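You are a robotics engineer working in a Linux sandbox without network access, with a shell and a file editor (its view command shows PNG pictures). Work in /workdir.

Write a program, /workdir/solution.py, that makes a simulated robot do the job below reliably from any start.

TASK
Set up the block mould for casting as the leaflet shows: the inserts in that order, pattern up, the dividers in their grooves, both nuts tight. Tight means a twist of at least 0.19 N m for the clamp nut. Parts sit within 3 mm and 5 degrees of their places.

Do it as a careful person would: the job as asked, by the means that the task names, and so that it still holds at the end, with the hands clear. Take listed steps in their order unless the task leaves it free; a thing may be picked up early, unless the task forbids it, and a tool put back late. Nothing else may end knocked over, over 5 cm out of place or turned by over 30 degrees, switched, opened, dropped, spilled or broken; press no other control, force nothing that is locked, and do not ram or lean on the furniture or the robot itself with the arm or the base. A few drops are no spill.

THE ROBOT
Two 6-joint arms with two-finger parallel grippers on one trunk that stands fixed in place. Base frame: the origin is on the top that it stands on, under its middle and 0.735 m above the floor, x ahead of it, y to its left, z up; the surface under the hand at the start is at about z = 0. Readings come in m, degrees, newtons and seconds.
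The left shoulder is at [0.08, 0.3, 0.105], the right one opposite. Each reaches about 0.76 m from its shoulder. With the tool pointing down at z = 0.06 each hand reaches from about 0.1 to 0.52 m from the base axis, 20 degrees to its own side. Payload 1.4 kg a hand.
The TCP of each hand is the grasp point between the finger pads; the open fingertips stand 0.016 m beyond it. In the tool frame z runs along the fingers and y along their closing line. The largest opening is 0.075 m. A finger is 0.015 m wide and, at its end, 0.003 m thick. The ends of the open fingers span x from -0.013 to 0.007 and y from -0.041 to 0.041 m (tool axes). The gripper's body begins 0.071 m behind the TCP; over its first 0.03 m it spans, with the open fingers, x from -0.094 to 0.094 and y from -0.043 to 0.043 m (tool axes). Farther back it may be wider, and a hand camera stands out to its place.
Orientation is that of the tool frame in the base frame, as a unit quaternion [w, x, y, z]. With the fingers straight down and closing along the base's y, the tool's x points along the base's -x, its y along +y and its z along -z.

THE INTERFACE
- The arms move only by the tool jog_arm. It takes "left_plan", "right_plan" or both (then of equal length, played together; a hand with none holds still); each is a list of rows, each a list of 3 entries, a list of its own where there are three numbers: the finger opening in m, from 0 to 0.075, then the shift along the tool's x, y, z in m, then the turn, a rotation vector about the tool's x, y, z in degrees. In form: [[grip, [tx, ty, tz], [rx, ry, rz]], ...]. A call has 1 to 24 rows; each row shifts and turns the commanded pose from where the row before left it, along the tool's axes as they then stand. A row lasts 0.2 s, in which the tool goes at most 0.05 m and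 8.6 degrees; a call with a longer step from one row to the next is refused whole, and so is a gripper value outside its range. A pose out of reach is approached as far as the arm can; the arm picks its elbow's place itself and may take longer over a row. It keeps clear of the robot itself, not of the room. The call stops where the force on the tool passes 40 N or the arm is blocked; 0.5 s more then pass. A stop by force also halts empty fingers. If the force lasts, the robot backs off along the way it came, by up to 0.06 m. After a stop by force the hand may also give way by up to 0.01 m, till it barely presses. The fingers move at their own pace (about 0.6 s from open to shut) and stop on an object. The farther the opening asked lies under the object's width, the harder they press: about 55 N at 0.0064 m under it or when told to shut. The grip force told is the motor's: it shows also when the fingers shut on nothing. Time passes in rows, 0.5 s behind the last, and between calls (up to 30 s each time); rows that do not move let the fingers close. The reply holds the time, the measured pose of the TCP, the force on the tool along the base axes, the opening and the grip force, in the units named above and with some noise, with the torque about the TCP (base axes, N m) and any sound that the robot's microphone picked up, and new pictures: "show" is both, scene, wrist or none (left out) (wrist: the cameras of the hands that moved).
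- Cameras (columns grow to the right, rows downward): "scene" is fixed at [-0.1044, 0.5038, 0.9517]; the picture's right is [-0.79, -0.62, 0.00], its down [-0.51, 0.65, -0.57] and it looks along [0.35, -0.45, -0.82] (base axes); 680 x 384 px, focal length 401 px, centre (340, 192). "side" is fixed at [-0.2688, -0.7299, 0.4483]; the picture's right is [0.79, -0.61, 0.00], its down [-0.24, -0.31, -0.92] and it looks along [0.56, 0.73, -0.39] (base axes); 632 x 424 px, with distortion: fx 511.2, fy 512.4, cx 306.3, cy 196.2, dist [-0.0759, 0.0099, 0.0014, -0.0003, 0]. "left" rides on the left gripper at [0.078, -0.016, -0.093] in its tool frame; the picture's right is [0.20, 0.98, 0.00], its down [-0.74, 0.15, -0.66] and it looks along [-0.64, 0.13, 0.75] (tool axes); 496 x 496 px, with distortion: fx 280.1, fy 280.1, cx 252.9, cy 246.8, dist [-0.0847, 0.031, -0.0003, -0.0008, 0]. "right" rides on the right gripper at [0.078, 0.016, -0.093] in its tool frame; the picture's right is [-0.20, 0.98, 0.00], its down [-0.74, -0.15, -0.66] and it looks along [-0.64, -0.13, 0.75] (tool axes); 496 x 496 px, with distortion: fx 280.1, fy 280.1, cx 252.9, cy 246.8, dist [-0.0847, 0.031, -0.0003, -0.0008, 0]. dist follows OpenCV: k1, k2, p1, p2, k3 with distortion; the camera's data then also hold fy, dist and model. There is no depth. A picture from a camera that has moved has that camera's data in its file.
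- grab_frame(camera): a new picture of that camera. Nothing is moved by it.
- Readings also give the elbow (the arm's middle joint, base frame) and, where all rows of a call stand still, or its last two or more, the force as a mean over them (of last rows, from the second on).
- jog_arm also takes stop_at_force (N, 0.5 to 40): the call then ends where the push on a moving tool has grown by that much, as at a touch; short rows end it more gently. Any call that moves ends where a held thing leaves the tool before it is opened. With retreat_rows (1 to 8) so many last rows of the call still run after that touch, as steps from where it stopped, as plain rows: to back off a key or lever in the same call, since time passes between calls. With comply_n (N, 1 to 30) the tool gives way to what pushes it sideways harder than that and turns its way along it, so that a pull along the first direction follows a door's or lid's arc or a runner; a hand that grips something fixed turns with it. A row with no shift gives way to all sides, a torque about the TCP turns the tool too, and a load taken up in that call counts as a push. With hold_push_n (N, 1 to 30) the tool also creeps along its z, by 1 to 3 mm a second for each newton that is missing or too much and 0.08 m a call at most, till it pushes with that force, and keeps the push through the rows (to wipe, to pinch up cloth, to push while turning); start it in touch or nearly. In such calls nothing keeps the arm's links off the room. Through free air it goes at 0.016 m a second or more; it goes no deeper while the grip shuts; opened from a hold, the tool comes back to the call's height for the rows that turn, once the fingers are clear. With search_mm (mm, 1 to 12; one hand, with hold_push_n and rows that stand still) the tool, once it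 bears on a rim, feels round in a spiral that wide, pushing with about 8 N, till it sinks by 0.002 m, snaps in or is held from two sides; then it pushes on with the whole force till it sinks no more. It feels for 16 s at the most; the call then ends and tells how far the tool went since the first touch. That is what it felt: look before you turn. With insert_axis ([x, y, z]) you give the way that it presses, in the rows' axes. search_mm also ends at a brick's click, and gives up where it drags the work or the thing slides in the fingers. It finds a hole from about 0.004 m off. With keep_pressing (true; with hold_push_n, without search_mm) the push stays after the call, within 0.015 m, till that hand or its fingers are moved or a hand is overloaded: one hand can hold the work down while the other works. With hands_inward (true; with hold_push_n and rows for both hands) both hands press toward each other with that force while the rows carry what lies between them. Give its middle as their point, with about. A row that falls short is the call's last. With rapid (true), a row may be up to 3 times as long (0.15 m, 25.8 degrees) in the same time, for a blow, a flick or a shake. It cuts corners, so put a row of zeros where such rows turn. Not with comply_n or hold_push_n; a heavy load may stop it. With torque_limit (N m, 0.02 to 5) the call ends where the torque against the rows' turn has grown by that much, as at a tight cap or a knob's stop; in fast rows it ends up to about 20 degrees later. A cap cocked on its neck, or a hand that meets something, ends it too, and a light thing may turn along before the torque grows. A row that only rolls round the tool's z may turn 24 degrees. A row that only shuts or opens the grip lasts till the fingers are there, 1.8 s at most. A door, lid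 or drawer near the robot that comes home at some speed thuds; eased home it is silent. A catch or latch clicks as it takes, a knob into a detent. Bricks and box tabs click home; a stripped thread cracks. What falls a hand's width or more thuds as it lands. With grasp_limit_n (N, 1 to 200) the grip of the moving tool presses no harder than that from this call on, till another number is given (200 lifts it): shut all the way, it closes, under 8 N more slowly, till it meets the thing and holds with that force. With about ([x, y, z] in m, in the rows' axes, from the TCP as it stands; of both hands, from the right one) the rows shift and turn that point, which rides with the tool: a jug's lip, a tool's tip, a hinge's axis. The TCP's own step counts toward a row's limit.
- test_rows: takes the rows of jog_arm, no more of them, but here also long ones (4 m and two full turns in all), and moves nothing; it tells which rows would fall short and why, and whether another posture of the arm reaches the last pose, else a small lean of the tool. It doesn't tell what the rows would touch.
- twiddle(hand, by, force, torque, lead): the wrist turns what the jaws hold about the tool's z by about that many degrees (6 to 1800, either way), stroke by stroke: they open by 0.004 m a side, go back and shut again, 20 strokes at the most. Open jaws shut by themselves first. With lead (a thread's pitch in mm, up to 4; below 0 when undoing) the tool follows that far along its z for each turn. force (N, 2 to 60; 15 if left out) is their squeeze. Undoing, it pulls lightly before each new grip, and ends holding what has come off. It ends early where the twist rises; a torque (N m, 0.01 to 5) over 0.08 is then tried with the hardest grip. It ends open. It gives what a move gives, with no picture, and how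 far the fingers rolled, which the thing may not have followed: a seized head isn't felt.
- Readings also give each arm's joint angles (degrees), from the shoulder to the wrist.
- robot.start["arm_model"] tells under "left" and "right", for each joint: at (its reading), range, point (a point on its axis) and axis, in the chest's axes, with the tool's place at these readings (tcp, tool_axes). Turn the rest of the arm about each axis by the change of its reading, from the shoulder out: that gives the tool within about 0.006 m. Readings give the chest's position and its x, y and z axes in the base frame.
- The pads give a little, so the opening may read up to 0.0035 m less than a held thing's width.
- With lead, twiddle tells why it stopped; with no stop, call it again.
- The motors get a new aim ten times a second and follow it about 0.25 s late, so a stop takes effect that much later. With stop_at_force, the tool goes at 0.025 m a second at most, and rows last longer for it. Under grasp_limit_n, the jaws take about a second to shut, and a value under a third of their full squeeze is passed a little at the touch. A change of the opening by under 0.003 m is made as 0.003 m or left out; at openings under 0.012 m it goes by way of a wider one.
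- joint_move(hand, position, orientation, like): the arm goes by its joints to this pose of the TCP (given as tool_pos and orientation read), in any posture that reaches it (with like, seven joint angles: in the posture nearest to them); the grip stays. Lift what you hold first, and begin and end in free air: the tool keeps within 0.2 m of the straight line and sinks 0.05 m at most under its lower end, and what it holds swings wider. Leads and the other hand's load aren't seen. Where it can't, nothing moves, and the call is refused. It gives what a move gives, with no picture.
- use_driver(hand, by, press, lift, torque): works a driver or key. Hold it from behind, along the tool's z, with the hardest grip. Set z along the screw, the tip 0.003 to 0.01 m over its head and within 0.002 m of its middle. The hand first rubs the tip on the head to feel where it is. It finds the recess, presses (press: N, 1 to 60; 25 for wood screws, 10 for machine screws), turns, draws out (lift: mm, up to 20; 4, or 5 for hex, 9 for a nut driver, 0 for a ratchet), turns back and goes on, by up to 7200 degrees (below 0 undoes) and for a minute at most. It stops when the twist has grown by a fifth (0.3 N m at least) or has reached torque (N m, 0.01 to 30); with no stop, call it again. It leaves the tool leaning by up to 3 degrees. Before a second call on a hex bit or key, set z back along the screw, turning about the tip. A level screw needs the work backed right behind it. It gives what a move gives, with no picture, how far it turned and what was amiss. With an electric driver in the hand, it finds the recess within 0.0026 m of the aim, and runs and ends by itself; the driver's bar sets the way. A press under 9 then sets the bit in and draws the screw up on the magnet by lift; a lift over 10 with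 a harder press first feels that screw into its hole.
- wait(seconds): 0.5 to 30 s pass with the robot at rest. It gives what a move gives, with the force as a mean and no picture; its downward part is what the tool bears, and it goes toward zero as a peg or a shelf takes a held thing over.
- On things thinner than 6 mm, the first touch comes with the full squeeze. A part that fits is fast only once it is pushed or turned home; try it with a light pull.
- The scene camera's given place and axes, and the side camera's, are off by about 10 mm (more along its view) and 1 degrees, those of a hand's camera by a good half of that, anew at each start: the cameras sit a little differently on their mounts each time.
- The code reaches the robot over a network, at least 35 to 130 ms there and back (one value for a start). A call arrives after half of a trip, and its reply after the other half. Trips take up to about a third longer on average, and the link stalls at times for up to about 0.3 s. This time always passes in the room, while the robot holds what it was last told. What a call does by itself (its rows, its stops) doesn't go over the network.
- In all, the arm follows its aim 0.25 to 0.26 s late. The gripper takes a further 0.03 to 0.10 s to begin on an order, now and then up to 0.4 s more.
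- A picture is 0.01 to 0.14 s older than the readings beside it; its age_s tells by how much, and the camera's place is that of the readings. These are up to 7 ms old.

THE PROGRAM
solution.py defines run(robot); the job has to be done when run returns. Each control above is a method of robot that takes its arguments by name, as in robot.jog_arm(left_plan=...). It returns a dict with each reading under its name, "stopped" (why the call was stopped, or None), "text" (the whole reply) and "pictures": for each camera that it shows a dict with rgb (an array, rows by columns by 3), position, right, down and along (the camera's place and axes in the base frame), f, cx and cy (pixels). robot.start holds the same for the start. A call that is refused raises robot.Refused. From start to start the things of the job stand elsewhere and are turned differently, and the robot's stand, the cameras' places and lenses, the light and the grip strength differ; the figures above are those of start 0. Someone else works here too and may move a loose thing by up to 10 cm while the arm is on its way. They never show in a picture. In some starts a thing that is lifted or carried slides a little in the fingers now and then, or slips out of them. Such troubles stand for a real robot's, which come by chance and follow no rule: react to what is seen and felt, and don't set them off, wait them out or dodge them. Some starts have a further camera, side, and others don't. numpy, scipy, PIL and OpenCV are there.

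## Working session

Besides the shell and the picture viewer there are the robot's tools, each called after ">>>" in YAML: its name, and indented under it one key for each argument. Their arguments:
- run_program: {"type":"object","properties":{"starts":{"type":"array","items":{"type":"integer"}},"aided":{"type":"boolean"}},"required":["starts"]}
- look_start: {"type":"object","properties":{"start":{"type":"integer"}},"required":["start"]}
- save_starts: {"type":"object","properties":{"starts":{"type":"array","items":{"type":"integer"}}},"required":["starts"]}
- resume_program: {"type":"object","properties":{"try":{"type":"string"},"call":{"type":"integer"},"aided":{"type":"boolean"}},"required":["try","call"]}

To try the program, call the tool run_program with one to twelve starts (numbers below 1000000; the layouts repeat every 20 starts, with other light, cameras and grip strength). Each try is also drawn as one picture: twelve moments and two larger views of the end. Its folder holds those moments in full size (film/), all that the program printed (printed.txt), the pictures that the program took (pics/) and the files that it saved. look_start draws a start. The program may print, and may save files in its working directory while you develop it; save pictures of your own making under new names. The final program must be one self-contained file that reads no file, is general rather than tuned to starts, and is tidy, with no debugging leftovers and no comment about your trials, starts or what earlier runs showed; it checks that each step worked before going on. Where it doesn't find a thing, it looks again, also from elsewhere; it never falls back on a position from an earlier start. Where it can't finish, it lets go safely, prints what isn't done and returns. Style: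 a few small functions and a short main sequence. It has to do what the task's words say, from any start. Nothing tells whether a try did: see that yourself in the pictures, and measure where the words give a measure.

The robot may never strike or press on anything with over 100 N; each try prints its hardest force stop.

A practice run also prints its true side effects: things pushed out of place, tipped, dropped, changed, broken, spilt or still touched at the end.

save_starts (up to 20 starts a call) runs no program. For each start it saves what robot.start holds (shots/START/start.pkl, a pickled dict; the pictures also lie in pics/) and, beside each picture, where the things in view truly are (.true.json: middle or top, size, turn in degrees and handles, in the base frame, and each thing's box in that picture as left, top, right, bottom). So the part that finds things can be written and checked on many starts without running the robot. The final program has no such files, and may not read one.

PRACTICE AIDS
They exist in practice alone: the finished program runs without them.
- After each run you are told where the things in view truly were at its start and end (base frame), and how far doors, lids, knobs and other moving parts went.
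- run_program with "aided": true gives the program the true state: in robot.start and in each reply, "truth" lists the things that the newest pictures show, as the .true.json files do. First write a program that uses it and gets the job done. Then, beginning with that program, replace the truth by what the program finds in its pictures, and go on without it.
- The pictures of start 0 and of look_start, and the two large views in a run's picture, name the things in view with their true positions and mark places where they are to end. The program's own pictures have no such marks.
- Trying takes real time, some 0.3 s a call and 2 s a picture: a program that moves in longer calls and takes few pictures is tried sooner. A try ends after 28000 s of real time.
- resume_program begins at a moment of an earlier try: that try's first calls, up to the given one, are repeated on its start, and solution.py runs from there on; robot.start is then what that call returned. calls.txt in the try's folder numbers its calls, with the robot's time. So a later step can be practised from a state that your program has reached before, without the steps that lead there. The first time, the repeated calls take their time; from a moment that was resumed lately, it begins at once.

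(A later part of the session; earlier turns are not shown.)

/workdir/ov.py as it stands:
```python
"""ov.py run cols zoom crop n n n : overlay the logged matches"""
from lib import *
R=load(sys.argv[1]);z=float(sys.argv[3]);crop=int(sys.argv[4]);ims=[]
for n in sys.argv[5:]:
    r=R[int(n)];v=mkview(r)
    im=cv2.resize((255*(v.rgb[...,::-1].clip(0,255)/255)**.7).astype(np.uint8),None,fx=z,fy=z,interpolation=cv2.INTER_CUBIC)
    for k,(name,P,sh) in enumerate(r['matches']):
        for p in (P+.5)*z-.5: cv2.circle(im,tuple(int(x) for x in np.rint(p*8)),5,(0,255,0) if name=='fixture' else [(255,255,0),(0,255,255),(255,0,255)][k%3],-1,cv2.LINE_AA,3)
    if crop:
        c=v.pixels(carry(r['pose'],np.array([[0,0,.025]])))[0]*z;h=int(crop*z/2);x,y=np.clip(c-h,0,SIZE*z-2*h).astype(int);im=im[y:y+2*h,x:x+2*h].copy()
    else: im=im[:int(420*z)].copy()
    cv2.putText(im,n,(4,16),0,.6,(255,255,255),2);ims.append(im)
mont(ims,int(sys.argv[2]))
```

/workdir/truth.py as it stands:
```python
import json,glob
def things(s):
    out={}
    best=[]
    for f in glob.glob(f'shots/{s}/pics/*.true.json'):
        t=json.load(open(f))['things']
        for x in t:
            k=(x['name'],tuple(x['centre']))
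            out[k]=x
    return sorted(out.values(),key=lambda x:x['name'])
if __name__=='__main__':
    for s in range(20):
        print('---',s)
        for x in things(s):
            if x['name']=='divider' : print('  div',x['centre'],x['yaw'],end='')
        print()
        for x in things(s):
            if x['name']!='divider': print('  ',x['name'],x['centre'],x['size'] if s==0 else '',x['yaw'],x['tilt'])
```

```bash
cd /workdir && grep -h RESULT runs/01[23]_start*/log.txt | sed -E 's/ +/ /g; s/\[ /\[/g; s/ \]/\]/g' | sort | cut -c8-150; python3 -c "
from truth import things
print({t['name']:t['size'] for t in things(0)})"
```

```text
clamp bar 0.0 [-0.41 0.42 -0.31 2.2 -0.11 1.81] TRUE [185. -171. 5.] tilt 2 dyaw -27.0
clamp bar 0.77 [2.48 0.44 -1.9 3.98 0.44 -1.37] TRUE [-1. 2. 19.] tilt 11 dyaw -1.0
clamp bar 0.79 [1.77 -0.02 10.76 0.44 -1.31 0.78] TRUE [2. 1. 14.] tilt 23 dyaw 1.0
clamp bar 0.86 [0.14 -0.02 0.34 -1.57 0.73 0.03] TRUE [0. 1. 1.] tilt 0 dyaw 0.0
clamp bar 0.89 0.73 [-0.97 0.78 4.2 0.94 -0.42 0.15] [-1.81 -0.2 0.4] TRUE [0. 0. 0.5] tilt 0 dyaw 0.0
clamp bar 0.93 0.76 [-0.24 -0.21 2.63 0.51 0.37 -0.03] [-0.35 -0.33 -0.11] TRUE [0. 0. 0.5] tilt 0 dyaw 0.0
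divider 0.44 [-0.01 -0.65 -0.3 0.48 -0.39 -2.19] TRUE [4. 0. 16.] tilt 52 dyaw 0.0
divider 0.56 [0.01 0.11 0.1 -0.33 -0.02 -0.33] TRUE [3. 0. 37.] tilt 0 dyaw -1.0
divider 0.6 [0.01 0.48 -0.18 -1.32 -0.01 -0.24] TRUE [3. 1. 37.] tilt 0 dyaw 0.0
divider 0.65 [0.24 -0.08 1.26 0.02 -0.25 -1.56] TRUE [5. 3. 30.] tilt 33 dyaw 1.0
divider 0.69 [-0.02 0.66 0.19 -1.8 0.06 -0.13] TRUE [5. 1. 37.] tilt 0 dyaw 0.0
divider 0.77 0.77 [-0.04 0.26 -0.5 -0.59 0.09 0.29] [-0. 0.7 0.16] TRUE [0. 0. 0.5] tilt 0 dyaw 0.0
divider 0.79 [-0.01 -0.33 -0.28 0.88 0.02 0.1] TRUE [-4. 1. 29.] tilt 31 dyaw 2.0
divider 0.81 0.81 [0.08 0.32 -0.04 -0.93 -0.22 0.05] [0. 0.93 -0.02] TRUE [0. 0. 0.5] tilt 0 dyaw 0.0
divider 0.83 [-0.38 -0.09 0.82 0.48 1.59 0.33] TRUE [0. 0. 1.] tilt 0 dyaw 0.0
divider 0.85 0.85 [0.03 0.46 -0.91 -1.06 -0.09 0.13] [-0. 1.25 0.07] TRUE [-1. 0. 0.5] tilt 0 dyaw 0.0
divider 0.88 0.88 [0.11 0.46 -0.49 -1.2 -0.31 -0.3] [0. 1.28 -0.15] TRUE [-1. 1. 0.5] tilt 0 dyaw 0.0
divider 0.88 [-0.05 -0.06 0.13 0.14 0.13 0.38] TRUE [4. 22. 20.] tilt 90 dyaw -4.0
flower insert 0.8 [0.46 0.59 -0.42 -0.11 -0.33 -0.08] TRUE [0. 1. 0.5] tilt 0 dyaw 0.0
flower insert 0.84 0.83 [0.69 0.46 -0.46 -0.45 -0.73 0.22] [0.49 0.91 -0.01] TRUE [1. 1. 0.] tilt 0 dyaw 0.0
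flower insert 0.84 [-0.39 0.15 -0.4 -0.54 -0.41 -0.13] TRUE [-1. 1. 0.5] tilt 0 dyaw 0.0
flower insert 0.87 [-0.28 0.65 -0.43 0.14 -0.35 0.04] TRUE [1. 1. 0.5] tilt 0 dyaw 0.0
flower insert 0.88 0.87 [0.68 0.13 -0.5 -0.38 -0.16 -0.03] [0.59 0.6 -0.06] TRUE [1. 0. 0.] tilt 0 dyaw 0.0
flower insert 0.88 0.88 [-0.22 0.67 -0.51 0.27 -0.48 0.13] [-0.73 0.56 0.02] TRUE [1. 1. 0.] tilt 0 dyaw 0.0
flower insert 0.92 0.91 [0.72 0.18 -0.39 -0.38 -0.42 0.11] [0.59 0.58 -0.01] TRUE [1. 0. 0.] tilt 0 dyaw 0.0
pyramid insert 0.72 0.67 [-0.61 0.58 1.28 2.34 -0.35 -0.13] [-0.5 0.17 -0.29] TRUE [1. 1. 2.] tilt 6 dyaw 0.0
pyramid insert 0.83 0.78 [-0.57 0.64 -0.69 -0.05 0.28 0.32] [-0.46 0.26 0.09] TRUE [0. 1. 0.] tilt 0 dyaw 0.0
pyramid insert 0.84 [0.19 0.63 -0.48 0.34 -0.23 -0.02] TRUE [0. 0. 0.5] tilt 0 dyaw 0.0
pyramid insert 0.86 0.85 [-0.56 -0.6 -0.04 0.12 -0.1 -0.14] [-0.55 -0.6 -0.05] TRUE [1. 1. 0.] tilt 0 dyaw 0.0
pyramid insert 0.87 [-0.55 -0.4 -0.15 0.09 0.19 0.18] TRUE [0. 1. 0.5] tilt 0 dyaw 0.0
pyramid insert 0.88 0.88 [0.58 -0.8 -0.29 -0.15 0.19 -0.06] [0.59 -0.54 0.] TRUE [0. 1. 0.] tilt 0 dyaw 0.0
pyramid insert 0.9 [0.05 -0.67 -0.14 -0.22 0.13 -0.07] TRUE [0. 0. 0.5] tilt 0 dyaw 0.0
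rail 0.04 [1.56 -0.33 -1.21 -0.75 3.74 0.41] TRUE [46. 4. 6.] tilt 90 dyaw 1.0
rail 0.39 [-0.04 0.92 -1.24 2.61 -1.12 0.47] TRUE [-26. 4. 6.] tilt 90 dyaw 1.0
rail 0.66 0.64 [-0.16 0.5 0.18 0.2 -0.6 0.32] [-0.43 0.28 0.38] TRUE [0. 0. 0.5] tilt 0 dyaw 0.0
rail 0.75 [1.74 -0.81 4.78 -1.25 -0.96 0.33] TRUE [1. 0. 15.] tilt 2 dyaw 0.0
rail 0.81 0.75 [-0.7 0.52 -1.32 0.48 0.53 -0.02] [-0.14 -0.62 0.08] TRUE [-0. 0. 0.5] tilt 0 dyaw 0.0
rail 0.81 [-0.26 0.36 1.35 -0.05 0.27 -0.01] TRUE [1. 1. 1.] tilt 0 dyaw 0.0
rail 0.82 0.83 [0.56 -0.55 -0.42 -0.11 -0.53 0.06] [0.1 -0.06 0.14] TRUE [0. 0. 0.5] tilt 0 dyaw 0.0
ring insert 0.0 [-3.53 1.88 3.56 2.29 -0.39 -0.73] TRUE [-279. 438. -16.5] tilt 0 dyaw -7.0
ring insert 0.59 0.58 [-0.61 0.1 -1.04 -0.04 -0.07 -0.16] [-0.58 -0.71 -0.08] TRUE [1. 0. 0.] tilt 0 dyaw 0.0
ring insert 0.65 [-0.56 -0.04 -1.09 0.29 0.09 -0.02] TRUE [1. 1. 0.5] tilt 0 dyaw 0.0
ring insert 0.78 0.77 [0.58 0.08 -0.47 -0.17 0.05 -0.14] [0.54 0.53 -0.1] TRUE [1. 1. 0.] tilt 0 dyaw 0.0
ring insert 0.94 0.94 [0.67 0.76 -0.17 0.36 -0.1 0.09] [0.63 0.51 0.08] TRUE [1. 1. 0.] tilt 0 dyaw 0.0
ring insert 0.95 [0.64 0.74 -0.42 0.45 -0.28 0.22] TRUE [1. 1. 0.5] tilt 0 dyaw 0.0
{'block mould work board': [0.9, 0.36, 0.021], 'clamp bar': [0.226, 0.024, 0.008], 'clamp nut': [0.027, 0.027, 0.016], 'divider': [0.006, 0.06, 0.04], 'flower insert': [0.049, 0.049, 0.019], 'grooved rail': [0.226, 0.022, 0.04], 'leaflet': [0.42, 0.193, 0.265], 'mould base': [0.25, 0.14, 0.072], 'pyramid insert': [0.049, 0.049, 0.019], 'ring insert': [0.049, 0.049, 0.019]}
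```

```bash
cd /workdir && grep -B3 "RESULT clamp" runs/013_start18/log.txt | cut -c1-100; python3 ov.py 013_start18 2 1.6 0 85 93
```

```text
   v85 fixture n366 0.61 [ 0.85 -0.2   0.26  0.04  0.16 -0.04] +- [0.14 0.19 0.28 0.11 0.12 0.07]
   v85 clamp bar n172 0.86 [-1.    0.72  4.19  0.94 -0.42  0.15] +- [0.06 0.5  0.43 0.22 0.8  0.06]
   v85 clamp bar n92 0.56 [-1.81 -0.2   0.01 -0.    0.    0.4 ] +- [0.06 0.52 0.05 0.05 0.05 0.08]
RESULT clamp bar 0.89 0.73 [-0.97  0.78  4.2   0.94 -0.42  0.15] [-1.81 -0.2   0.4 ] TRUE [0.  0.  0
--
   v91 fixture n379 0.72 [ 0.   -0.43 -1.29 -0.6   0.08  0.12] +- [0.18 0.27 0.18 0.18 0.12 0.09]
   v91 clamp bar n203 0.94 [-0.22 -0.25  2.63  0.51  0.37 -0.03] +- [0.06 0.57 0.43 0.24 0.73 0.05]
   v91 clamp bar n152 0.62 [-0.35 -0.33  0.01 -0.01  0.   -0.11] +- [0.05 0.53 0.05 0.05 0.05 0.06]
RESULT clamp bar 0.93 0.76 [-0.24 -0.21  2.63  0.51  0.37 -0.03] [-0.35 -0.33 -0.11] TRUE [0.  0.  0Traceback (most recent call last):
  File "/workdir/ov.py", line 5, in <module>
    r=R[int(n)];v=mkview(r)
      ~^^^^^^^^
IndexError: list index out of range
```

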